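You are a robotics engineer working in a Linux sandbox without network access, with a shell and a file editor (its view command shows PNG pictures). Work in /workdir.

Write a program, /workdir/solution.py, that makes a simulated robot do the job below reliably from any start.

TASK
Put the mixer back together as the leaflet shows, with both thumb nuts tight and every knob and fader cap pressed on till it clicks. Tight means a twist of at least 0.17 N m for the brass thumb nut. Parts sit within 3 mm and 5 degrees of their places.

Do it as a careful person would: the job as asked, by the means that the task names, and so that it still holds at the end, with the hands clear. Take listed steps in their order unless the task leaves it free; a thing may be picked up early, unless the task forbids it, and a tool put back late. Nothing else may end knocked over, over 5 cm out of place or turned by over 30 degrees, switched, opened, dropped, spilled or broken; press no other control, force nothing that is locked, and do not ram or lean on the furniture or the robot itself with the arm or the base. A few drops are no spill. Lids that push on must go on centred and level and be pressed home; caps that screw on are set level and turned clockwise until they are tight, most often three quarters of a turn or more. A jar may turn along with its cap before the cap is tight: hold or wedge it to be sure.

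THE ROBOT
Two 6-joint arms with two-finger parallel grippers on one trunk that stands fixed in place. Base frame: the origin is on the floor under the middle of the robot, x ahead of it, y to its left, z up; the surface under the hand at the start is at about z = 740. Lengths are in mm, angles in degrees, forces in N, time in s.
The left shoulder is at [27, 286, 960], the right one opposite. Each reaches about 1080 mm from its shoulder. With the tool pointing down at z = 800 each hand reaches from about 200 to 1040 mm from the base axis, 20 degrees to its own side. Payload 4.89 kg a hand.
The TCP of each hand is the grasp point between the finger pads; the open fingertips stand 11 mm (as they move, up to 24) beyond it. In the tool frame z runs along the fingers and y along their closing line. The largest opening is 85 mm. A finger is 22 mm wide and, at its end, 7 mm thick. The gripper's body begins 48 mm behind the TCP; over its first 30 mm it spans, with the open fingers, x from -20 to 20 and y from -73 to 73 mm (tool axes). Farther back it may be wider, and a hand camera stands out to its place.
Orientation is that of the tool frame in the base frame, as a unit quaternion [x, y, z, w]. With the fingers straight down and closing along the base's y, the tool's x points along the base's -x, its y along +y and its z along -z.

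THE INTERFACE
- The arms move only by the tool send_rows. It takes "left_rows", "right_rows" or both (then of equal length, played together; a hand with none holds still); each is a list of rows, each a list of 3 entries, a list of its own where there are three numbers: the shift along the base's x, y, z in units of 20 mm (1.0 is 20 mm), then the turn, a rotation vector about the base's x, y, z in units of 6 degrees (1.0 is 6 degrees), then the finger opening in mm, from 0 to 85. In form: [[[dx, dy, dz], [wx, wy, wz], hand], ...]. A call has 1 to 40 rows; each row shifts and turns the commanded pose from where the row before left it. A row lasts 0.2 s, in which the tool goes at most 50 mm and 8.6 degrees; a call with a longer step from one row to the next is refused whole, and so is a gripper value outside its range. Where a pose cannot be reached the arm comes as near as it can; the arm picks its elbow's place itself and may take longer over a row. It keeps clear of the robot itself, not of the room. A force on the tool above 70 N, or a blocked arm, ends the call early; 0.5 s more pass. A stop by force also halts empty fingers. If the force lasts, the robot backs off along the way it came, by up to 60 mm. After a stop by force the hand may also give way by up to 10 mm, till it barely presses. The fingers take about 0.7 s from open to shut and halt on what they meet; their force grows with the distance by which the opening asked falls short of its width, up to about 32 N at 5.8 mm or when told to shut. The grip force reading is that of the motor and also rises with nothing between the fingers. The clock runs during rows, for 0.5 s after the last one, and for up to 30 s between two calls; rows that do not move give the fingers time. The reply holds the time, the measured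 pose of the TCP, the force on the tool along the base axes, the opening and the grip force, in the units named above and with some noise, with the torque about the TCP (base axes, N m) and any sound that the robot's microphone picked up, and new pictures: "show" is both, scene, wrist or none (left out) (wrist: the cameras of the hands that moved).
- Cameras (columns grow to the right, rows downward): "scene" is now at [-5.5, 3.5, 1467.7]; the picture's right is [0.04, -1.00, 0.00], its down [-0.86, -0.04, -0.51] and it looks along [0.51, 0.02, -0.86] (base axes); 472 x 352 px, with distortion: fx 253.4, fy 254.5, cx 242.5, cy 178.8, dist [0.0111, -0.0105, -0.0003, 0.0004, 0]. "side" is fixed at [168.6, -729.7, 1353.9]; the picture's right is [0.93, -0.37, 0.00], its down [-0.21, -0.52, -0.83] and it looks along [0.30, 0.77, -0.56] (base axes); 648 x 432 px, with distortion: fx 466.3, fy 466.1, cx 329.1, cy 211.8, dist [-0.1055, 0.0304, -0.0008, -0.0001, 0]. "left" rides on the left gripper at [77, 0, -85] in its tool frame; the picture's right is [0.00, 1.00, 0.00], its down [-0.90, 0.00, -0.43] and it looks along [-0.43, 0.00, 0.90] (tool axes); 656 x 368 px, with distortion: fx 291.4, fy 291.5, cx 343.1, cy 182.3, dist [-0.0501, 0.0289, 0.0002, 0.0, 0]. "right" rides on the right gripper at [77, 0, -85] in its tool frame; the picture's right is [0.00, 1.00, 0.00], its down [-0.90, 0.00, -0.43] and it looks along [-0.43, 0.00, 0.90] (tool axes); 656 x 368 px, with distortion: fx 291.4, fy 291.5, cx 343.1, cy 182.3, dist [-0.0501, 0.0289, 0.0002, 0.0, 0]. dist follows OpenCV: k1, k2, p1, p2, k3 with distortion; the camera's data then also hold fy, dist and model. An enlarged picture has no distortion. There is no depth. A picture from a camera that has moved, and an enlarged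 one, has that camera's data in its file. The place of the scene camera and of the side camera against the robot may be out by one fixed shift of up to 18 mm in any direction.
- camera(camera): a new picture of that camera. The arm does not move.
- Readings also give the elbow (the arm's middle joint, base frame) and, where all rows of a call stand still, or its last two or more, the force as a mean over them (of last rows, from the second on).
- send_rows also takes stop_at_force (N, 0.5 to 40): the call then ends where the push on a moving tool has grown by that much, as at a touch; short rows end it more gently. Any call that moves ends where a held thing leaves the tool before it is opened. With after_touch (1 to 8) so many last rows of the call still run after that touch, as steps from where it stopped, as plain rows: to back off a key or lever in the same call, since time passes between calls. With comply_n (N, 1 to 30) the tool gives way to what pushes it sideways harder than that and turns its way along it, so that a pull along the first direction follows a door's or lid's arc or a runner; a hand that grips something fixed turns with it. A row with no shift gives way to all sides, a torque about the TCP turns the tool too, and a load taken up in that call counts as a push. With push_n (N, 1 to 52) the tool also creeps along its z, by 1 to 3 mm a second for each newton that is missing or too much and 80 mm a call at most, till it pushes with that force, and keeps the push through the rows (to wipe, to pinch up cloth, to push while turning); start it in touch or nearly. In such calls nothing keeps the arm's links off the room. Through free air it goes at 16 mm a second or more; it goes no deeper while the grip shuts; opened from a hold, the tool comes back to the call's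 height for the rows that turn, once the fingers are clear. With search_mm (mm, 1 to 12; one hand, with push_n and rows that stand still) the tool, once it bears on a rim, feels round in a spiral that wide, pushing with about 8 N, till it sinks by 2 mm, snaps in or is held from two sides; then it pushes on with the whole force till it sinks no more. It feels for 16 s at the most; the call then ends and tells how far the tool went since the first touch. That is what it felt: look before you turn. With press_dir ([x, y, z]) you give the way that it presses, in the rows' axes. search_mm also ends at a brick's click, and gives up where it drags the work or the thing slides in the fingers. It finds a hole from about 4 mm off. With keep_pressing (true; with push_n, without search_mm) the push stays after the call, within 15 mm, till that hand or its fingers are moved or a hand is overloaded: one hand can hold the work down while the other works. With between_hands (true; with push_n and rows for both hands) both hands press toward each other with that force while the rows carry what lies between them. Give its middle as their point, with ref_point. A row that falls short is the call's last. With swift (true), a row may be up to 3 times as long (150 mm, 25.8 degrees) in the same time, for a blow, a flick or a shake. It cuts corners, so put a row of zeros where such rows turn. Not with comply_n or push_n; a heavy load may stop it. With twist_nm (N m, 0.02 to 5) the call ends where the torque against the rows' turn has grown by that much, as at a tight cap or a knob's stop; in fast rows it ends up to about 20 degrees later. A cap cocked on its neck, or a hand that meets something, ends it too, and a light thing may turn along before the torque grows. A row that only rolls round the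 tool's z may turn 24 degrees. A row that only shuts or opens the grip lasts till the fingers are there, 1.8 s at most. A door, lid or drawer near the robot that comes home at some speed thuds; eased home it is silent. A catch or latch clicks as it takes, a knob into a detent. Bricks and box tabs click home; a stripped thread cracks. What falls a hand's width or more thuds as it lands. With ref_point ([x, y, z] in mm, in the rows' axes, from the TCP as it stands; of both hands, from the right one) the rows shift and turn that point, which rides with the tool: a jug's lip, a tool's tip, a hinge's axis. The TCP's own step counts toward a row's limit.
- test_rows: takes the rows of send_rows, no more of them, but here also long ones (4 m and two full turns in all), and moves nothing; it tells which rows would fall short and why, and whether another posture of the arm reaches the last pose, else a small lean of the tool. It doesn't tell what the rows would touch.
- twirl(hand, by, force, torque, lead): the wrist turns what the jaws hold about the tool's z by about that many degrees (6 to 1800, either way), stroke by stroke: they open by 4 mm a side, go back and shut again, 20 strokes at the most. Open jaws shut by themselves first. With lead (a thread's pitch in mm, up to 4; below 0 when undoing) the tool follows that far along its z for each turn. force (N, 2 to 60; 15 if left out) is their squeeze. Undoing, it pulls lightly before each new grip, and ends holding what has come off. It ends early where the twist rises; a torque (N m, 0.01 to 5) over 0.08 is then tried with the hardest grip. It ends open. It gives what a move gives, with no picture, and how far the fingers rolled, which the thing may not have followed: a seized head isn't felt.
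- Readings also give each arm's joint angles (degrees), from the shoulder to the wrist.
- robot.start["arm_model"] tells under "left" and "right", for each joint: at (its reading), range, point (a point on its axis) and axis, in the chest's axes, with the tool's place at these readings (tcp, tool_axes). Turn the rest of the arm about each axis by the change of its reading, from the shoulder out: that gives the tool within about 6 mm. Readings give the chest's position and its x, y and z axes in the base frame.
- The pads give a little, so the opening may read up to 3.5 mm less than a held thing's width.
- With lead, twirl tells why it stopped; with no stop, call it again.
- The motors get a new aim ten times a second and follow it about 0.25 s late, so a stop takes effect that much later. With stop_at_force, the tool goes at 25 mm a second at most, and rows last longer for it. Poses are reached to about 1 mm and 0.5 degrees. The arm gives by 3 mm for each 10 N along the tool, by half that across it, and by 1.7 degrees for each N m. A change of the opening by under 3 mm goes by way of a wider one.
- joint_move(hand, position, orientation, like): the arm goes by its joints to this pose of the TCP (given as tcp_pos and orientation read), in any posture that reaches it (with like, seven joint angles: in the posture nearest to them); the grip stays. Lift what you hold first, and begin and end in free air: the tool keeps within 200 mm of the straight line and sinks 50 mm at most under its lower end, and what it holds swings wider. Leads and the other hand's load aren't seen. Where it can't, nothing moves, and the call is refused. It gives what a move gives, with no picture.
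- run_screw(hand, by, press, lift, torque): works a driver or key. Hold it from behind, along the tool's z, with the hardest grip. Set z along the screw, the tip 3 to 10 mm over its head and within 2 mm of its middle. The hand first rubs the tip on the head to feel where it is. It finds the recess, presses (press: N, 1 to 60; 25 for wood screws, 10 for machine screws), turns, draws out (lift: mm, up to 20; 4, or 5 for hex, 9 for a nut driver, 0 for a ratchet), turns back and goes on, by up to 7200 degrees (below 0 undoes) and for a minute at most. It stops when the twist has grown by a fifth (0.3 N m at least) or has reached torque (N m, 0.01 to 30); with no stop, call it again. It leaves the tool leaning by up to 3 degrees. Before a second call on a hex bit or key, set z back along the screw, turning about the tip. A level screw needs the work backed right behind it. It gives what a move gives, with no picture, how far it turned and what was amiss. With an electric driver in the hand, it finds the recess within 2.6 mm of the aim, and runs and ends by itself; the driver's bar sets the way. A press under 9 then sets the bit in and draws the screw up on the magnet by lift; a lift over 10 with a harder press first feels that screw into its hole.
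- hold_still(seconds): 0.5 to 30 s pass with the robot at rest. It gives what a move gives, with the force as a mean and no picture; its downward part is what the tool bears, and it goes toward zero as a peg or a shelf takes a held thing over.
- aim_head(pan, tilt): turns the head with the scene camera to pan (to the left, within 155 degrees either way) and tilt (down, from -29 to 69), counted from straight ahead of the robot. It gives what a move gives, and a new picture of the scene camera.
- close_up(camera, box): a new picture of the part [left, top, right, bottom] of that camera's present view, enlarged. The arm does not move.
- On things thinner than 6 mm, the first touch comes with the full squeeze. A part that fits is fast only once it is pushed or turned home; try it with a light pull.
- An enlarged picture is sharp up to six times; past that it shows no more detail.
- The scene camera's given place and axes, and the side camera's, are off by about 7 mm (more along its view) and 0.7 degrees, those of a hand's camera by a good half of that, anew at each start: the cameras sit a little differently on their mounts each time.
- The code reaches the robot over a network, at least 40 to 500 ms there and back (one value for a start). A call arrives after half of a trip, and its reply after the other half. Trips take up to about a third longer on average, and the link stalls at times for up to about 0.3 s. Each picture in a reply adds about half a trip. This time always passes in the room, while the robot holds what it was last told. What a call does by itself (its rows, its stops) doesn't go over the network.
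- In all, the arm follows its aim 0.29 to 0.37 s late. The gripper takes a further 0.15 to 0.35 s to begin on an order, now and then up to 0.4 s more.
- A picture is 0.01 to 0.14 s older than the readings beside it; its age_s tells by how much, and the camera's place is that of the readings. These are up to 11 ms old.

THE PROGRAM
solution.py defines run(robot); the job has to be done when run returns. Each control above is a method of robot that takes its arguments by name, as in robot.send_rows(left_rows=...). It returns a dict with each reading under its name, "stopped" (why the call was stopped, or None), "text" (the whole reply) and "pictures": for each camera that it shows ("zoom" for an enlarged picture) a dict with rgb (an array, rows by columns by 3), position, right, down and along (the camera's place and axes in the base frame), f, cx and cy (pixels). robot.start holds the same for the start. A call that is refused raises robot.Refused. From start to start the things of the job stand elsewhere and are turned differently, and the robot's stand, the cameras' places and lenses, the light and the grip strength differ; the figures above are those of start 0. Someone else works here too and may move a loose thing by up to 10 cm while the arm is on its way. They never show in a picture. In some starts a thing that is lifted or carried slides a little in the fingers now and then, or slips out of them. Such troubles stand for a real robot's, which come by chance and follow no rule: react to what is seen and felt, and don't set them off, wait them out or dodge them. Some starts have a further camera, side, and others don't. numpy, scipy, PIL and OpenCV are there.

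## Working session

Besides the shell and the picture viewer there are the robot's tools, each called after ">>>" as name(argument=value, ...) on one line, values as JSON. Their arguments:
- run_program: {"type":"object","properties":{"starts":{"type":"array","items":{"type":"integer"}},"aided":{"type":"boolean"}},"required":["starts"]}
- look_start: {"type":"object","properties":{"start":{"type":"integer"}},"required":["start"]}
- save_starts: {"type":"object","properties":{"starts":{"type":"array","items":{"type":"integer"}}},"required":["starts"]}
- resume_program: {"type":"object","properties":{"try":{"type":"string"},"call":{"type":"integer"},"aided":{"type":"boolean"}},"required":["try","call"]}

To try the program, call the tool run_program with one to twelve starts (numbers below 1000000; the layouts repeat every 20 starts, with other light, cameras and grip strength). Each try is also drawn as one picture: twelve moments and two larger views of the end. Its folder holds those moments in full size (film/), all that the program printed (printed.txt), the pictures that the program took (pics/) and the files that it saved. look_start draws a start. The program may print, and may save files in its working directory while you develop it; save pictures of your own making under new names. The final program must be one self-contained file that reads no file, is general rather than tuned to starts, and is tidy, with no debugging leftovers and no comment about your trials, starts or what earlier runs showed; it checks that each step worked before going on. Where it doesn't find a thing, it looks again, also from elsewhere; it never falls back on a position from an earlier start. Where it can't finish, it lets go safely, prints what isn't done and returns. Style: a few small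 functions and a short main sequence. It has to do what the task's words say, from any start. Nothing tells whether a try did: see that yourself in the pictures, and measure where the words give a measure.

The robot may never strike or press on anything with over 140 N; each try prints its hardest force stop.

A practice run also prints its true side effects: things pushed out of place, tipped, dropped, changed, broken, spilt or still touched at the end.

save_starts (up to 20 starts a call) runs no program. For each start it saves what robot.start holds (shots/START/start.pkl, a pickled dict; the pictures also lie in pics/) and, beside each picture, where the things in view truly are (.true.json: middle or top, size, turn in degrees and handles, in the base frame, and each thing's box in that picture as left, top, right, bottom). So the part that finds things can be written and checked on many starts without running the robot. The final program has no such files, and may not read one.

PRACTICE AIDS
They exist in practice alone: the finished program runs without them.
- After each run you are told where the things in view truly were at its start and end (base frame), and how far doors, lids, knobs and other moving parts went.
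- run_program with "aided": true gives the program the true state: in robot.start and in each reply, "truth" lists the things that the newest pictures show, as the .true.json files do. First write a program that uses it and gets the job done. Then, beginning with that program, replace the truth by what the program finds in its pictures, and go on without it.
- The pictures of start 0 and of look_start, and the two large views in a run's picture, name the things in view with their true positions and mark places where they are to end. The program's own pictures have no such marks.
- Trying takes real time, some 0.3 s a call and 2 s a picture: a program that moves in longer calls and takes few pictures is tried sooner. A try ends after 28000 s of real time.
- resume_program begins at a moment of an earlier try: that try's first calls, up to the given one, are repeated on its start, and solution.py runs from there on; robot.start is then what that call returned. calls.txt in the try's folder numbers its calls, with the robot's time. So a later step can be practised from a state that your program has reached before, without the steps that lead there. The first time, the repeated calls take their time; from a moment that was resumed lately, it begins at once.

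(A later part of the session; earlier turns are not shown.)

>>> run_program(starts=[22,23,25,26,27,28,29,30,32,33,34,35])

```text
start 22: the program ran to its end; ended at 1162 s after 430 calls; force stops 1, the hardest at 70 N; side effects: none; picture: runs/014_start22/film.png
truly, at the start (base frame, mm): open mixer middle [410.0, 14.0, 770.0], turned -88.0 degrees; mixer faceplate middle [404.0, 254.0, 751.0], turned -94.0 degrees; brass thumb nut middle [431.0, -220.0, 747.0], turned 146.0 degrees; brass thumb nut middle [651.0, -190.0, 747.0], turned 99.0 degrees; red mixer knob middle [535.0, -202.0, 749.0], turned -113.0 degrees; red mixer knob middle [601.0, -294.0, 749.0], turned 106.0 degrees; red mixer knob middle [444.0, -281.0, 749.0], turned 70.0 degrees; red mixer knob middle [283.0, -121.0, 749.0], turned 99.0 degrees; blue mixer knob middle [247.0, -29.0, 749.0], turned 121.0 degrees; blue mixer knob middle [268.0, -242.0, 749.0], turned 65.0 degrees; blue mixer knob middle [572.0, -67.0, 749.0], turned -178.0 degrees; blue mixer knob middle [278.0, -191.0, 749.0], turned 12.0 degrees; green mixer knob middle [472.0, -168.0, 749.0], turned -29.0 degrees; green mixer knob middle [391.0, -146.0, 749.0], turned -71.0 degrees; green mixer knob middle [378.0, -201.0, 749.0], turned 136.0 degrees; green mixer knob middle [602.0, -166.0, 749.0], turned 77.0 degrees
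truly, at the end (base frame, mm): open mixer middle [409.0, 13.0, 770.0], turned -88.0 degrees; mixer faceplate middle [409.0, 14.0, 795.0], turned -88.0 degrees; brass thumb nut middle [518.0, 17.0, 794.0], turned 106.0 degrees; brass thumb nut middle [298.0, 9.0, 794.0], turned 30.0 degrees; red mixer knob middle [482.0, 73.0, 797.0], turned -86.0 degrees; red mixer knob middle [485.0, -3.0, 797.0], turned -88.0 degrees; red mixer knob middle [484.0, 35.0, 797.0], turned -87.0 degrees; red mixer knob middle [486.0, -41.0, 797.0], turned -87.0 degrees; blue mixer knob middle [452.0, -4.0, 797.0], turned -88.0 degrees; blue mixer knob middle [453.0, -42.0, 797.0], turned -86.0 degrees; blue mixer knob middle [451.0, 34.0, 797.0], turned -88.0 degrees; blue mixer knob middle [449.0, 72.0, 797.0], turned -87.0 degrees; green mixer knob middle [418.0, 33.0, 797.0], turned -89.0 degrees; green mixer knob middle [416.0, 71.0, 797.0], turned -89.0 degrees; green mixer knob middle [419.0, -5.0, 797.0], turned -88.0 degrees; green mixer knob middle [420.0, -43.0, 797.0], turned -86.0 degrees
#122 The brass thumb nut: the fingers did not close on the part
#248 The blue knob: stopped in row 6 (right hand): the force on the tool passed its limit at 70 N (the readings are
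#430 The mixer is together.

start 23: the program ran to its end; ended at 202 s after 107 calls; force stops 0; side effects: none; picture: runs/014_start23/film.png
truly, at the start (base frame, mm): open mixer middle [832.0, 117.0, 770.0], turned -92.0 degrees; mixer faceplate middle [792.0, 356.0, 751.0], turned -91.0 degrees; brass thumb nut middle [1056.0, -133.0, 747.0], turned -82.0 degrees; brass thumb nut middle [880.0, -58.0, 747.0], turned 81.0 degrees; red mixer knob middle [781.0, -105.0, 749.0], turned -154.0 degrees; red mixer knob middle [903.0, -16.0, 749.0], turned -158.0 degrees; red mixer knob middle [682.0, -65.0, 749.0], turned -179.0 degrees; red mixer knob middle [801.0, -67.0, 749.0], turned -167.0 degrees; blue mixer knob middle [741.0, -163.0, 749.0], turned -28.0 degrees; blue mixer knob middle [932.0, -201.0, 749.0], turned -62.0 degrees; blue mixer knob middle [1017.0, -203.0, 749.0], turned 167.0 degrees; blue mixer knob middle [889.0, -186.0, 749.0], turned 175.0 degrees; green mixer knob middle [736.0, -25.0, 749.0], turned 102.0 degrees; green mixer knob middle [946.0, -158.0, 749.0], turned 97.0 degrees; green mixer knob middle [810.0, -144.0, 749.0], turned -176.0 degrees; green mixer knob middle [942.0, -15.0, 749.0], turned -126.0 degrees
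truly, at the end (base frame, mm): open mixer middle [795.0, 119.0, 770.0], turned -92.0 degrees; mixer faceplate middle [766.0, 259.0, 781.0], turned -91.0 degrees; brass thumb nut middle [1056.0, -133.0, 747.0], turned -82.0 degrees; brass thumb nut middle [880.0, -58.0, 747.0], turned 81.0 degrees; red mixer knob middle [781.0, -105.0, 749.0], turned -154.0 degrees; red mixer knob middle [903.0, -16.0, 749.0], turned -158.0 degrees; red mixer knob middle [682.0, -65.0, 749.0], turned -179.0 degrees; red mixer knob middle [801.0, -67.0, 749.0], turned -167.0 degrees; blue mixer knob middle [741.0, -163.0, 749.0], turned -28.0 degrees; blue mixer knob middle [932.0, -201.0, 749.0], turned -62.0 degrees; blue mixer knob middle [1017.0, -203.0, 749.0], turned 167.0 degrees; blue mixer knob middle [889.0, -186.0, 749.0], turned 175.0 degrees; green mixer knob middle [736.0, -25.0, 749.0], turned 102.0 degrees; green mixer knob middle [946.0, -158.0, 749.0], turned 97.0 degrees; green mixer knob middle [810.0, -144.0, 749.0], turned -176.0 degrees; green mixer knob middle [942.0, -15.0, 749.0], turned -126.0 degrees
#57 Faceplate: stopped in row 17 (left hand): the held thing left the tool; the commanded pose is now the measured
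#66 Faceplate: the faceplate is not where it should be
#75 Faceplate: the faceplate is not where it should be
#84 Faceplate: the faceplate is not where it should be
#93 Faceplate: the faceplate is not where it should be
#102 Faceplate: the faceplate is not where it should be
#103 Stopped: the faceplate does not go on
#107 Not done: faceplate; brass thumb nut at (0, -110.5); brass thumb nut at (0, 110.5); red knob at (-57, 76.5); r

start 25: the program ran to its end; ended at 955 s after 315 calls; force stops 0; side effects: none; picture: runs/014_start25/film.png
truly, at the start (base frame, mm): open mixer middle [484.0, 136.0, 770.0], turned -90.0 degrees; mixer faceplate middle [460.0, 353.0, 751.0], turned -94.0 degrees; brass thumb nut middle [699.0, -116.0, 747.0], turned 51.0 degrees; brass thumb nut middle [699.0, -52.0, 747.0], turned -116.0 degrees; red mixer knob middle [331.0, -19.0, 749.0], turned 130.0 degrees; red mixer knob middle [473.0, -39.0, 749.0], turned 58.0 degrees; red mixer knob middle [334.0, -133.0, 749.0], turned 105.0 degrees; red mixer knob middle [477.0, -3.0, 749.0], turned 176.0 degrees; blue mixer knob middle [298.0, 70.0, 749.0], turned -23.0 degrees; blue mixer knob middle [281.0, -16.0, 749.0], turned -40.0 degrees; blue mixer knob middle [489.0, -88.0, 749.0], turned -25.0 degrees; blue mixer knob middle [580.0, -28.0, 749.0], turned 148.0 degrees; green mixer knob middle [546.0, -170.0, 749.0], turned -11.0 degrees; green mixer knob middle [280.0, 125.0, 749.0], turned 7.0 degrees; green mixer knob middle [418.0, -6.0, 749.0], turned 161.0 degrees; green mixer knob middle [579.0, -112.0, 749.0], turned -65.0 degrees
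truly, at the end (base frame, mm): open mixer middle [484.0, 135.0, 770.0], turned -90.0 degrees; mixer faceplate middle [484.0, 134.0, 795.0], turned -90.0 degrees; brass thumb nut middle [372.0, 136.0, 794.0], turned 23.0 degrees; brass thumb nut middle [593.0, 134.0, 794.0], turned -146.0 degrees; red mixer knob middle [558.0, 115.0, 797.0], turned -91.0 degrees; red mixer knob middle [559.0, 153.0, 797.0], turned -90.0 degrees; red mixer knob middle [558.0, 77.0, 797.0], turned -91.0 degrees; red mixer knob middle [559.0, 191.0, 797.0], turned -92.0 degrees; blue mixer knob middle [525.0, 115.0, 797.0], turned -90.0 degrees; blue mixer knob middle [526.0, 191.0, 797.0], turned -90.0 degrees; blue mixer knob middle [526.0, 153.0, 797.0], turned -91.0 degrees; blue mixer knob middle [525.0, 77.0, 797.0], turned -89.0 degrees; green mixer knob middle [493.0, 154.0, 797.0], turned -91.0 degrees; green mixer knob middle [492.0, 78.0, 797.0], turned -91.0 degrees; green mixer knob middle [492.0, 116.0, 797.0], turned -90.0 degrees; green mixer knob middle [493.0, 192.0, 797.0], turned -93.0 degrees
#315 The mixer is together.

start 26: the program ran to its end; ended at 1002 s after 390 calls; force stops 0; side effects: none; picture: runs/014_start26/film.png
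truly, at the start (base frame, mm): open mixer middle [422.0, 117.0, 770.0], turned -92.0 degrees; mixer faceplate middle [452.0, 352.0, 751.0], turned -94.0 degrees; brass thumb nut middle [515.0, -77.0, 747.0], turned -64.0 degrees; brass thumb nut middle [299.0, -48.0, 747.0], turned -162.0 degrees; red mixer knob middle [566.0, -91.0, 749.0], turned -114.0 degrees; red mixer knob middle [467.0, -126.0, 749.0], turned 51.0 degrees; red mixer knob middle [344.0, -180.0, 749.0], turned 119.0 degrees; red mixer knob middle [259.0, -96.0, 749.0], turned -145.0 degrees; blue mixer knob middle [514.0, -124.0, 749.0], turned -172.0 degrees; blue mixer knob middle [442.0, -82.0, 749.0], turned 113.0 degrees; blue mixer knob middle [462.0, -205.0, 749.0], turned -12.0 degrees; blue mixer knob middle [421.0, -22.0, 749.0], turned -44.0 degrees; green mixer knob middle [260.0, 23.0, 749.0], turned -165.0 degrees; green mixer knob middle [379.0, -55.0, 749.0], turned 21.0 degrees; green mixer knob middle [521.0, -180.0, 749.0], turned -100.0 degrees; green mixer knob middle [588.0, -139.0, 749.0], turned 108.0 degrees
truly, at the end (base frame, mm): open mixer middle [422.0, 116.0, 770.0], turned -92.0 degrees; mixer faceplate middle [421.0, 117.0, 795.0], turned -92.0 degrees; brass thumb nut middle [531.0, 112.0, 794.0], turned -91.0 degrees; brass thumb nut middle [310.0, 121.0, 794.0], turned 169.0 degrees; red mixer knob middle [499.0, 170.0, 797.0], turned -90.0 degrees; red mixer knob middle [495.0, 57.0, 797.0], turned -92.0 degrees; red mixer knob middle [496.0, 95.0, 797.0], turned -92.0 degrees; red mixer knob middle [498.0, 132.0, 797.0], turned -91.0 degrees; blue mixer knob middle [463.0, 96.0, 797.0], turned -92.0 degrees; blue mixer knob middle [462.0, 58.0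, 797.0], turned -93.0 degrees; blue mixer knob middle [466.0, 172.0, 797.0], turned -92.0 degrees; blue mixer knob middle [465.0, 134.0, 797.0], turned -91.0 degrees; green mixer knob middle [430.0, 97.0, 797.0], turned -94.0 degrees; green mixer knob middle [432.0, 135.0, 797.0], turned -94.0 degrees; green mixer knob middle [433.0, 173.0, 797.0], turned -89.0 degrees; green mixer knob middle [429.0, 59.0, 797.0], turned -93.0 degrees
#207 The blue knob: the part has slid in the fingers
#337 The orange fader cap: the fingers met something on their way down
#345 The orange fader cap: the fingers met something on their way down
#390 The mixer is together.

start 27: the program ran to its end; ended at 978 s after 381 calls; force stops 0; side effects: none; picture: runs/014_start27/film.png
truly, at the start (base frame, mm): open mixer middle [475.0, 160.0, 770.0], turned -90.0 degrees; mixer faceplate middle [402.0, 374.0, 751.0], turned 95.0 degrees; brass thumb nut middle [481.0, -85.0, 747.0], turned 72.0 degrees; brass thumb nut middle [376.0, -55.0, 747.0], turned -8.0 degrees; red mixer knob middle [569.0, 5.0, 749.0], turned -55.0 degrees; red mixer knob middle [626.0, -27.0, 749.0], turned -153.0 degrees; red mixer knob middle [487.0, -127.0, 749.0], turned 126.0 degrees; red mixer knob middle [318.0, -29.0, 749.0], turned 7.0 degrees; blue mixer knob middle [619.0, -155.0, 749.0], turned 73.0 degrees; blue mixer knob middle [381.0, -8.0, 749.0], turned -80.0 degrees; blue mixer knob middle [522.0, -200.0, 749.0], turned -108.0 degrees; blue mixer knob middle [584.0, -62.0, 749.0], turned 36.0 degrees; green mixer knob middle [578.0, -128.0, 749.0], turned 121.0 degrees; green mixer knob middle [487.0, 29.0, 749.0], turned 58.0 degrees; green mixer knob middle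 [482.0, -24.0, 749.0], turned -173.0 degrees; green mixer knob middle [312.0, 63.0, 749.0], turned 13.0 degrees
truly, at the end (base frame, mm): open mixer middle [474.0, 160.0, 770.0], turned -90.0 degrees; mixer faceplate middle [475.0, 159.0, 795.0], turned -90.0 degrees; brass thumb nut middle [583.0, 159.0, 794.0], turned 63.0 degrees; brass thumb nut middle [363.0, 160.0, 794.0], turned -26.0 degrees; red mixer knob middle [550.0, 216.0, 797.0], turned -92.0 degrees; red mixer knob middle [550.0, 178.0, 797.0], turned -87.0 degrees; red mixer knob middle [549.0, 102.0, 797.0], turned -90.0 degrees; red mixer knob middle [549.0, 140.0, 797.0], turned -90.0 degrees; blue mixer knob middle [516.0, 102.0, 797.0], turned -90.0 degrees; blue mixer knob middle [517.0, 216.0, 797.0], turned -89.0 degrees; blue mixer knob middle [517.0, 178.0, 797.0], turned -90.0 degrees; blue mixer knob middle [516.0, 140.0, 797.0], turned -91.0 degrees; green mixer knob middle [483.0, 140.0, 797.0], turned -91.0 degrees; green mixer knob middle [483.0, 102.0, 797.0], turned -91.0 degrees; green mixer knob middle [484.0, 216.0, 797.0], turned -91.0 degrees; green mixer knob middle [484.0, 178.0, 797.0], turned -90.0 degrees
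#381 The mixer is together.

start 28: the program ran to its end; ended at 962 s after 354 calls; force stops 0; side effects: none; picture: runs/014_start28/film.png
truly, at the start (base frame, mm): open mixer middle [475.0, 160.0, 770.0], turned -90.0 degrees; mixer faceplate middle [470.0, 370.0, 751.0], turned -91.0 degrees; brass thumb nut middle [504.0, -55.0, 747.0], turned 24.0 degrees; brass thumb nut middle [365.0, -65.0, 747.0], turned -170.0 degrees; red mixer knob middle [351.0, 9.0, 749.0], turned -12.0 degrees; red mixer knob middle [295.0, 69.0, 749.0], turned -22.0 degrees; red mixer knob middle [537.0, -121.0, 749.0], turned 20.0 degrees; red mixer knob middle [528.0, -3.0, 749.0], turned 123.0 degrees; blue mixer knob middle [396.0, -107.0, 749.0], turned 156.0 degrees; blue mixer knob middle [431.0, -13.0, 749.0], turned -119.0 degrees; blue mixer knob middle [440.0, -73.0, 749.0], turned 72.0 degrees; blue mixer knob middle [480.0, -1.0, 749.0], turned -132.0 degrees; green mixer knob middle [763.0, -49.0, 749.0], turned 98.0 degrees; green mixer knob middle [599.0, -11.0, 749.0], turned -107.0 degrees; green mixer knob middle [332.0, -142.0, 749.0], turned 166.0 degrees; green mixer knob middle [639.0, 283.0, 749.0], turned 11.0 degrees
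truly, at the end (base frame, mm): open mixer middle [475.0, 160.0, 770.0], turned -90.0 degrees; mixer faceplate middle [474.0, 160.0, 795.0], turned -90.0 degrees; brass thumb nut middle [584.0, 159.0, 794.0], turned -5.0 degrees; brass thumb nut middle [363.0, 160.0, 794.0], turned 162.0 degrees; red mixer knob middle [550.0, 216.0, 797.0], turned -89.0 degrees; red mixer knob middle [550.0, 102.0, 797.0], turned -90.0 degrees; red mixer knob middle [550.0, 178.0, 797.0], turned -90.0 degrees; red mixer knob middle [550.0, 140.0, 797.0], turned -90.0 degrees; blue mixer knob middle [517.0, 141.0, 797.0], turned -89.0 degrees; blue mixer knob middle [517.0, 217.0, 797.0], turned -89.0 degrees; blue mixer knob middle [517.0, 103.0, 797.0], turned -90.0 degrees; blue mixer knob middle [517.0, 179.0, 797.0], turned -88.0 degrees; green mixer knob middle [484.0, 141.0, 797.0], turned -89.0 degrees; green mixer knob middle [484.0, 217.0, 797.0], turned -89.0 degrees; green mixer knob middle [484.0, 179.0, 797.0], turned -89.0 degrees; green mixer knob middle [484.0, 103.0, 797.0], turned -89.0 degrees
#105 The red knob: the fingers did not close on the part
#263 The green knob: the part has slid in the fingers
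#354 The mixer is together.

start 29: the program ran to its end; ended at 984 s after 349 calls; force stops 0; side effects: none; picture: runs/014_start29/film.png
truly, at the start (base frame, mm): open mixer middle [492.0, 197.0, 770.0], turned -86.0 degrees; mixer faceplate middle [479.0, 431.0, 751.0], turned -94.0 degrees; brass thumb nut middle [628.0, -37.0, 747.0], turned 56.0 degrees; brass thumb nut middle [503.0, -112.0, 747.0], turned -96.0 degrees; red mixer knob middle [322.0, 110.0, 749.0], turned -52.0 degrees; red mixer knob middle [613.0, -98.0, 749.0], turned -94.0 degrees; red mixer knob middle [503.0, -56.0, 749.0], turned -26.0 degrees; red mixer knob middle [671.0, -70.0, 749.0], turned 142.0 degrees; blue mixer knob middle [298.0, 207.0, 749.0], turned 93.0 degrees; blue mixer knob middle [345.0, 49.0, 749.0], turned 121.0 degrees; blue mixer knob middle [414.0, 31.0, 749.0], turned 101.0 degrees; blue mixer knob middle [296.0, 273.0, 749.0], turned -155.0 degrees; green mixer knob middle [575.0, 64.0, 749.0], turned 95.0 degrees; green mixer knob middle [514.0, 6.0, 749.0], turned -129.0 degrees; green mixer knob middle [341.0, -63.0, 749.0], turned -99.0 degrees; green mixer knob middle [464.0, 52.0, 749.0], turned -78.0 degrees
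truly, at the end (base frame, mm): open mixer middle [492.0, 196.0, 770.0], turned -86.0 degrees; mixer faceplate middle [492.0, 196.0, 795.0], turned -85.0 degrees; brass thumb nut middle [380.0, 187.0, 794.0], turned 28.0 degrees; brass thumb nut middle [601.0, 204.0, 794.0], turned -116.0 degrees; red mixer knob middle [565.0, 221.0, 797.0], turned -86.0 degrees; red mixer knob middle [563.0, 259.0, 797.0], turned -85.0 degrees; red mixer knob middle [568.0, 183.0, 797.0], turned -87.0 degrees; red mixer knob middle [571.0, 145.0, 797.0], turned -84.0 degrees; blue mixer knob middle [538.0, 142.0, 797.0], turned -85.0 degrees; blue mixer knob middle [530.0, 256.0, 797.0], turned -88.0 degrees; blue mixer knob middle [533.0, 218.0, 797.0], turned -85.0 degrees; blue mixer knob middle [535.0, 180.0, 797.0], turned -88.0 degrees; green mixer knob middle [505.0, 140.0, 797.0], turned -87.0 degrees; green mixer knob middle [500.0, 216.0, 797.0], turned -84.0 degrees; green mixer knob middle [497.0, 254.0, 797.0], turned -85.0 degrees; green mixer knob middle [503.0, 178.0, 797.0], turned -85.0 degrees
#221 The blue knob: the part has slid in the fingers
#349 The mixer is together.

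start 30: the program ran to its end; ended at 990 s after 343 calls; force stops 0; side effects: none; picture: runs/014_start30/film.png
truly, at the start (base frame, mm): open mixer middle [525.0, 101.0, 770.0], turned -91.0 degrees; mixer faceplate middle [546.0, 325.0, 751.0], turned -79.0 degrees; brass thumb nut middle [794.0, -132.0, 747.0], turned -122.0 degrees; brass thumb nut middle [587.0, -133.0, 747.0], turned 4.0 degrees; red mixer knob middle [326.0, -52.0, 749.0], turned 68.0 degrees; red mixer knob middle [631.0, -37.0, 749.0], turned -129.0 degrees; red mixer knob middle [678.0, -203.0, 749.0], turned 112.0 degrees; red mixer knob middle [471.0, -82.0, 749.0], turned -130.0 degrees; blue mixer knob middle [423.0, -75.0, 749.0], turned 42.0 degrees; blue mixer knob middle [414.0, -200.0, 749.0], turned 8.0 degrees; blue mixer knob middle [572.0, -61.0, 749.0], turned 24.0 degrees; blue mixer knob middle [335.0, 144.0, 749.0], turned 57.0 degrees; green mixer knob middle [351.0, -91.0, 749.0], turned -9.0 degrees; green mixer knob middle [363.0, 77.0, 749.0], turned -135.0 degrees; green mixer knob middle [541.0, -141.0, 749.0], turned -54.0 degrees; green mixer knob middle [399.0, -128.0, 749.0], turned 54.0 degrees
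truly, at the end (base frame, mm): open mixer middle [525.0, 101.0, 770.0], turned -91.0 degrees; mixer faceplate middle [524.0, 100.0, 795.0], turned -91.0 degrees; brass thumb nut middle [634.0, 99.0, 794.0], turned -6.0 degrees; brass thumb nut middle [413.0, 103.0, 794.0], turned -26.0 degrees; red mixer knob middle [599.0, 42.0, 797.0], turned -90.0 degrees; red mixer knob middle [600.0, 118.0, 797.0], turned -91.0 degrees; red mixer knob middle [599.0, 80.0, 797.0], turned -91.0 degrees; red mixer knob middle [601.0, 156.0, 797.0], turned -91.0 degrees; blue mixer knob middle [566.0, 81.0, 797.0], turned -92.0 degrees; blue mixer knob middle [568.0, 157.0, 797.0], turned -90.0 degrees; blue mixer knob middle [567.0, 119.0, 797.0], turned -92.0 degrees; blue mixer knob middle [566.0, 43.0, 797.0], turned -91.0 degrees; green mixer knob middle [534.0, 120.0, 797.0], turned -93.0 degrees; green mixer knob middle [533.0, 82.0, 797.0], turned -93.0 degrees; green mixer knob middle [535.0, 158.0, 797.0], turned -92.0 degrees; green mixer knob middle [533.0, 44.0, 797.0], turned -90.0 degrees
#44 Faceplate: the faceplate rests on the shafts
#118 Gave up on the brass thumb nut at (0, 110.5): the nut does not get tight
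#343 Not done: brass thumb nut at (0, 110.5)

start 32: the program ran to its end; ended at 1067 s after 350 calls; force stops 0; side effects: none; picture: runs/014_start32/film.png
truly, at the start (base frame, mm): open mixer middle [426.0, 167.0, 770.0], turned -90.0 degrees; mixer faceplate middle [389.0, 395.0, 751.0], turned -98.0 degrees; brass thumb nut middle [662.0, -116.0, 747.0], turned -138.0 degrees; brass thumb nut middle [477.0, 26.0, 747.0], turned -74.0 degrees; red mixer knob middle [364.0, -39.0, 749.0], turned 76.0 degrees; red mixer knob middle [263.0, -44.0, 749.0], turned 8.0 degrees; red mixer knob middle [229.0, 91.0, 749.0], turned -68.0 degrees; red mixer knob middle [248.0, -80.0, 749.0], turned -102.0 degrees; blue mixer knob middle [495.0, -51.0, 749.0], turned -140.0 degrees; blue mixer knob middle [417.0, -134.0, 749.0], turned -44.0 degrees; blue mixer knob middle [237.0, 180.0, 749.0], turned 145.0 degrees; blue mixer knob middle [303.0, -43.0, 749.0], turned -146.0 degrees; green mixer knob middle [547.0, -82.0, 749.0], turned -14.0 degrees; green mixer knob middle [313.0, -133.0, 749.0], turned 89.0 degrees; green mixer knob middle [545.0, -24.0, 749.0], turned 178.0 degrees; green mixer knob middle [435.0, 28.0, 749.0], turned 55.0 degrees
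truly, at the end (base frame, mm): open mixer middle [425.0, 166.0, 770.0], turned -91.0 degrees; mixer faceplate middle [425.0, 167.0, 795.0], turned -91.0 degrees; brass thumb nut middle [313.0, 167.0, 794.0], turned -162.0 degrees; brass thumb nut middle [534.0, 165.0, 794.0], turned 171.0 degrees; red mixer knob middle [500.0, 146.0, 797.0], turned -90.0 degrees; red mixer knob middle [500.0, 184.0, 797.0], turned -91.0 degrees; red mixer knob middle [500.0, 108.0, 797.0], turned -92.0 degrees; red mixer knob middle [501.0, 222.0, 797.0], turned -92.0 degrees; blue mixer knob middle [467.0, 185.0, 797.0], turned -89.0 degrees; blue mixer knob middle [468.0, 223.0, 797.0], turned -90.0 degrees; blue mixer knob middle [467.0, 109.0, 797.0], turned -91.0 degrees; blue mixer knob middle [467.0, 147.0, 797.0], turned -89.0 degrees; green mixer knob middle [435.0, 223.0, 797.0], turned -88.0 degrees; green mixer knob middle [434.0, 109.0, 797.0], turned -89.0 degrees; green mixer knob middle [434.0, 185.0, 797.0], turned -88.0 degrees; green mixer knob middle [434.0, 147.0, 797.0], turned -88.0 degrees
#313 The orange fader cap: stopped in row 18 (right hand): the held thing left the tool; the commanded pose is now 
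#350 The mixer is together.

start 33: the program ran to its end; ended at 1109 s after 380 calls; force stops 0; side effects: none; picture: runs/014_start33/film.png
truly, at the start (base frame, mm): open mixer middle [437.0, 111.0, 770.0], turned -92.0 degrees; mixer faceplate middle [410.0, 333.0, 751.0], turned 82.0 degrees; brass thumb nut middle [598.0, -26.0, 747.0], turned 24.0 degrees; brass thumb nut middle [518.0, -82.0, 747.0], turned -76.0 degrees; red mixer knob middle [551.0, -40.0, 749.0], turned -161.0 degrees; red mixer knob middle [256.0, 81.0, 749.0], turned -131.0 degrees; red mixer knob middle [285.0, -78.0, 749.0], turned -43.0 degrees; red mixer knob middle [391.0, -95.0, 749.0], turned -77.0 degrees; blue mixer knob middle [279.0, -174.0, 749.0], turned -137.0 degrees; blue mixer knob middle [448.0, -100.0, 749.0], turned -27.0 degrees; blue mixer knob middle [666.0, -128.0, 749.0], turned -34.0 degrees; blue mixer knob middle [411.0, -58.0, 749.0], turned -99.0 degrees; green mixer knob middle [646.0, -172.0, 749.0], turned -113.0 degrees; green mixer knob middle [220.0, 5.0, 749.0], turned -173.0 degrees; green mixer knob middle [608.0, -145.0, 749.0], turned -4.0 degrees; green mixer knob middle [384.0, -155.0, 749.0], turned 136.0 degrees
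truly, at the end (base frame, mm): open mixer middle [436.0, 110.0, 770.0], turned -92.0 degrees; mixer faceplate middle [436.0, 109.0, 795.0], turned -92.0 degrees; brass thumb nut middle [324.0, 114.0, 794.0], turned -4.0 degrees; brass thumb nut middle [545.0, 107.0, 794.0], turned -106.0 degrees; red mixer knob middle [509.0, 51.0, 797.0], turned -92.0 degrees; red mixer knob middle [510.0, 89.0, 797.0], turned -90.0 degrees; red mixer knob middle [512.0, 127.0, 797.0], turned -94.0 degrees; red mixer knob middle [513.0, 165.0, 797.0], turned -92.0 degrees; blue mixer knob middle [479.0, 128.0, 797.0], turned -90.0 degrees; blue mixer knob middle [477.0, 90.0, 797.0], turned -94.0 degrees; blue mixer knob middle [476.0, 52.0, 797.0], turned -91.0 degrees; blue mixer knob middle [480.0, 166.0, 797.0], turned -91.0 degrees; green mixer knob middle [447.0, 167.0, 797.0], turned -90.0 degrees; green mixer knob middle [446.0, 129.0, 797.0], turned -90.0 degrees; green mixer knob middle [444.0, 91.0, 797.0], turned -94.0 degrees; green mixer knob middle [443.0, 53.0, 797.0], turned -92.0 degrees
#314 The white fader cap: the white fader cap is not where it should be
#380 The mixer is together.

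start 34: the program ran to its end; ended at 956 s after 361 calls; force stops 0; side effects: none; picture: runs/014_start34/film.png
truly, at the start (base frame, mm): open mixer middle [552.0, 99.0, 770.0], turned -89.0 degrees; mixer faceplate middle [500.0, 337.0, 751.0], turned 82.0 degrees; brass thumb nut middle [407.0, -50.0, 747.0], turned 146.0 degrees; brass thumb nut middle [481.0, -152.0, 747.0], turned 10.0 degrees; red mixer knob middle [318.0, 102.0, 749.0], turned -108.0 degrees; red mixer knob middle [600.0, -114.0, 749.0], turned 137.0 degrees; red mixer knob middle [351.0, 192.0, 749.0], turned -37.0 degrees; red mixer knob middle [551.0, -40.0, 749.0], turned 116.0 degrees; blue mixer knob middle [640.0, -128.0, 749.0], turned 15.0 degrees; blue mixer knob middle [435.0, -161.0, 749.0], turned 103.0 degrees; blue mixer knob middle [465.0, -39.0, 749.0], turned 37.0 degrees; blue mixer knob middle [364.0, -189.0, 749.0], turned 122.0 degrees; green mixer knob middle [601.0, -34.0, 749.0], turned 80.0 degrees; green mixer knob middle [348.0, -86.0, 749.0], turned 119.0 degrees; green mixer knob middle [364.0, 10.0, 749.0], turned -50.0 degrees; green mixer knob middle [682.0, -49.0, 749.0], turned -34.0 degrees
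truly, at the end (base frame, mm): open mixer middle [552.0, 98.0, 770.0], turned -89.0 degrees; mixer faceplate middle [552.0, 97.0, 795.0], turned -89.0 degrees; brass thumb nut middle [440.0, 96.0, 794.0], turned 110.0 degrees; brass thumb nut middle [661.0, 100.0, 794.0], turned -62.0 degrees; red mixer knob middle [626.0, 157.0, 797.0], turned -88.0 degrees; red mixer knob middle [627.0, 119.0, 797.0], turned -88.0 degrees; red mixer knob middle [628.0, 43.0, 797.0], turned -91.0 degrees; red mixer knob middle [627.0, 81.0, 797.0], turned -88.0 degrees; blue mixer knob middle [593.0, 156.0, 797.0], turned -89.0 degrees; blue mixer knob middle [595.0, 42.0, 797.0], turned -89.0 degrees; blue mixer knob middle [594.0, 118.0, 797.0], turned -89.0 degrees; blue mixer knob middle [594.0, 80.0, 797.0], turned -90.0 degrees; green mixer knob middle [562.0, 41.0, 797.0], turned -89.0 degrees; green mixer knob middle [561.0, 79.0, 797.0], turned -89.0 degrees; green mixer knob middle [560.0, 155.0, 797.0], turned -91.0 degrees; green mixer knob middle [561.0, 117.0, 797.0], turned -90.0 degrees
#339 The white fader cap: the fingers did not close on the part
#361 The mixer is together.

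start 35: the program ran to its end; ended at 1054 s after 406 calls; force stops 0; side effects: none; picture: runs/014_start35/film.png
truly, at the start (base frame, mm): open mixer middle [476.0, -3.0, 770.0], turned -89.0 degrees; mixer faceplate middle [420.0, 235.0, 751.0], turned -97.0 degrees; brass thumb nut middle [597.0, -175.0, 747.0], turned 70.0 degrees; brass thumb nut middle [664.0, -300.0, 747.0], turned 155.0 degrees; red mixer knob middle [542.0, -340.0, 749.0], turned 1.0 degrees; red mixer knob middle [383.0, -299.0, 749.0], turned -127.0 degrees; red mixer knob middle [301.0, -82.0, 749.0], turned -79.0 degrees; red mixer knob middle [414.0, -241.0, 749.0], turned 176.0 degrees; blue mixer knob middle [620.0, -250.0, 749.0], turned 26.0 degrees; blue mixer knob middle [338.0, -263.0, 749.0], turned 158.0 degrees; blue mixer knob middle [552.0, -189.0, 749.0], turned -118.0 degrees; blue mixer knob middle [587.0, -309.0, 749.0], turned 86.0 degrees; green mixer knob middle [476.0, -173.0, 749.0], turned 69.0 degrees; green mixer knob middle [639.0, 10.0, 749.0], turned 34.0 degrees; green mixer knob middle [345.0, -167.0, 749.0], turned 85.0 degrees; green mixer knob middle [357.0, -207.0, 749.0], turned -89.0 degrees
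truly, at the end (base frame, mm): open mixer middle [476.0, -4.0, 770.0], turned -90.0 degrees; mixer faceplate middle [476.0, -4.0, 795.0], turned -90.0 degrees; brass thumb nut middle [585.0, -3.0, 794.0], turned -71.0 degrees; brass thumb nut middle [364.0, -4.0, 794.0], turned 142.0 degrees; red mixer knob middle [551.0, -60.0, 797.0], turned -90.0 degrees; red mixer knob middle [551.0, 16.0, 797.0], turned -86.0 degrees; red mixer knob middle [550.0, 54.0, 797.0], turned -90.0 degrees; red mixer knob middle [551.0, -22.0, 797.0], turned -89.0 degrees; blue mixer knob middle [518.0, -22.0, 797.0], turned -90.0 degrees; blue mixer knob middle [518.0, 16.0, 797.0], turned -88.0 degrees; blue mixer knob middle [517.0, 54.0, 797.0], turned -87.0 degrees; blue mixer knob middle [518.0, -60.0, 797.0], turned -90.0 degrees; green mixer knob middle [485.0, 15.0, 797.0], turned -88.0 degrees; green mixer knob middle [485.0, -61.0, 797.0], turned -90.0 degrees; green mixer knob middle [485.0, -23.0, 797.0], turned -89.0 degrees; green mixer knob middle [484.0, 53.0, 797.0], turned -89.0 degrees
#72 The brass thumb nut: the fingers did not close on the part
#130 Gave up on the brass thumb nut at (0, 110.5): the nut does not get tight
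#277 The blue knob: the fingers met something on their way down
#406 Not done: brass thumb nut at (0, 110.5)
```

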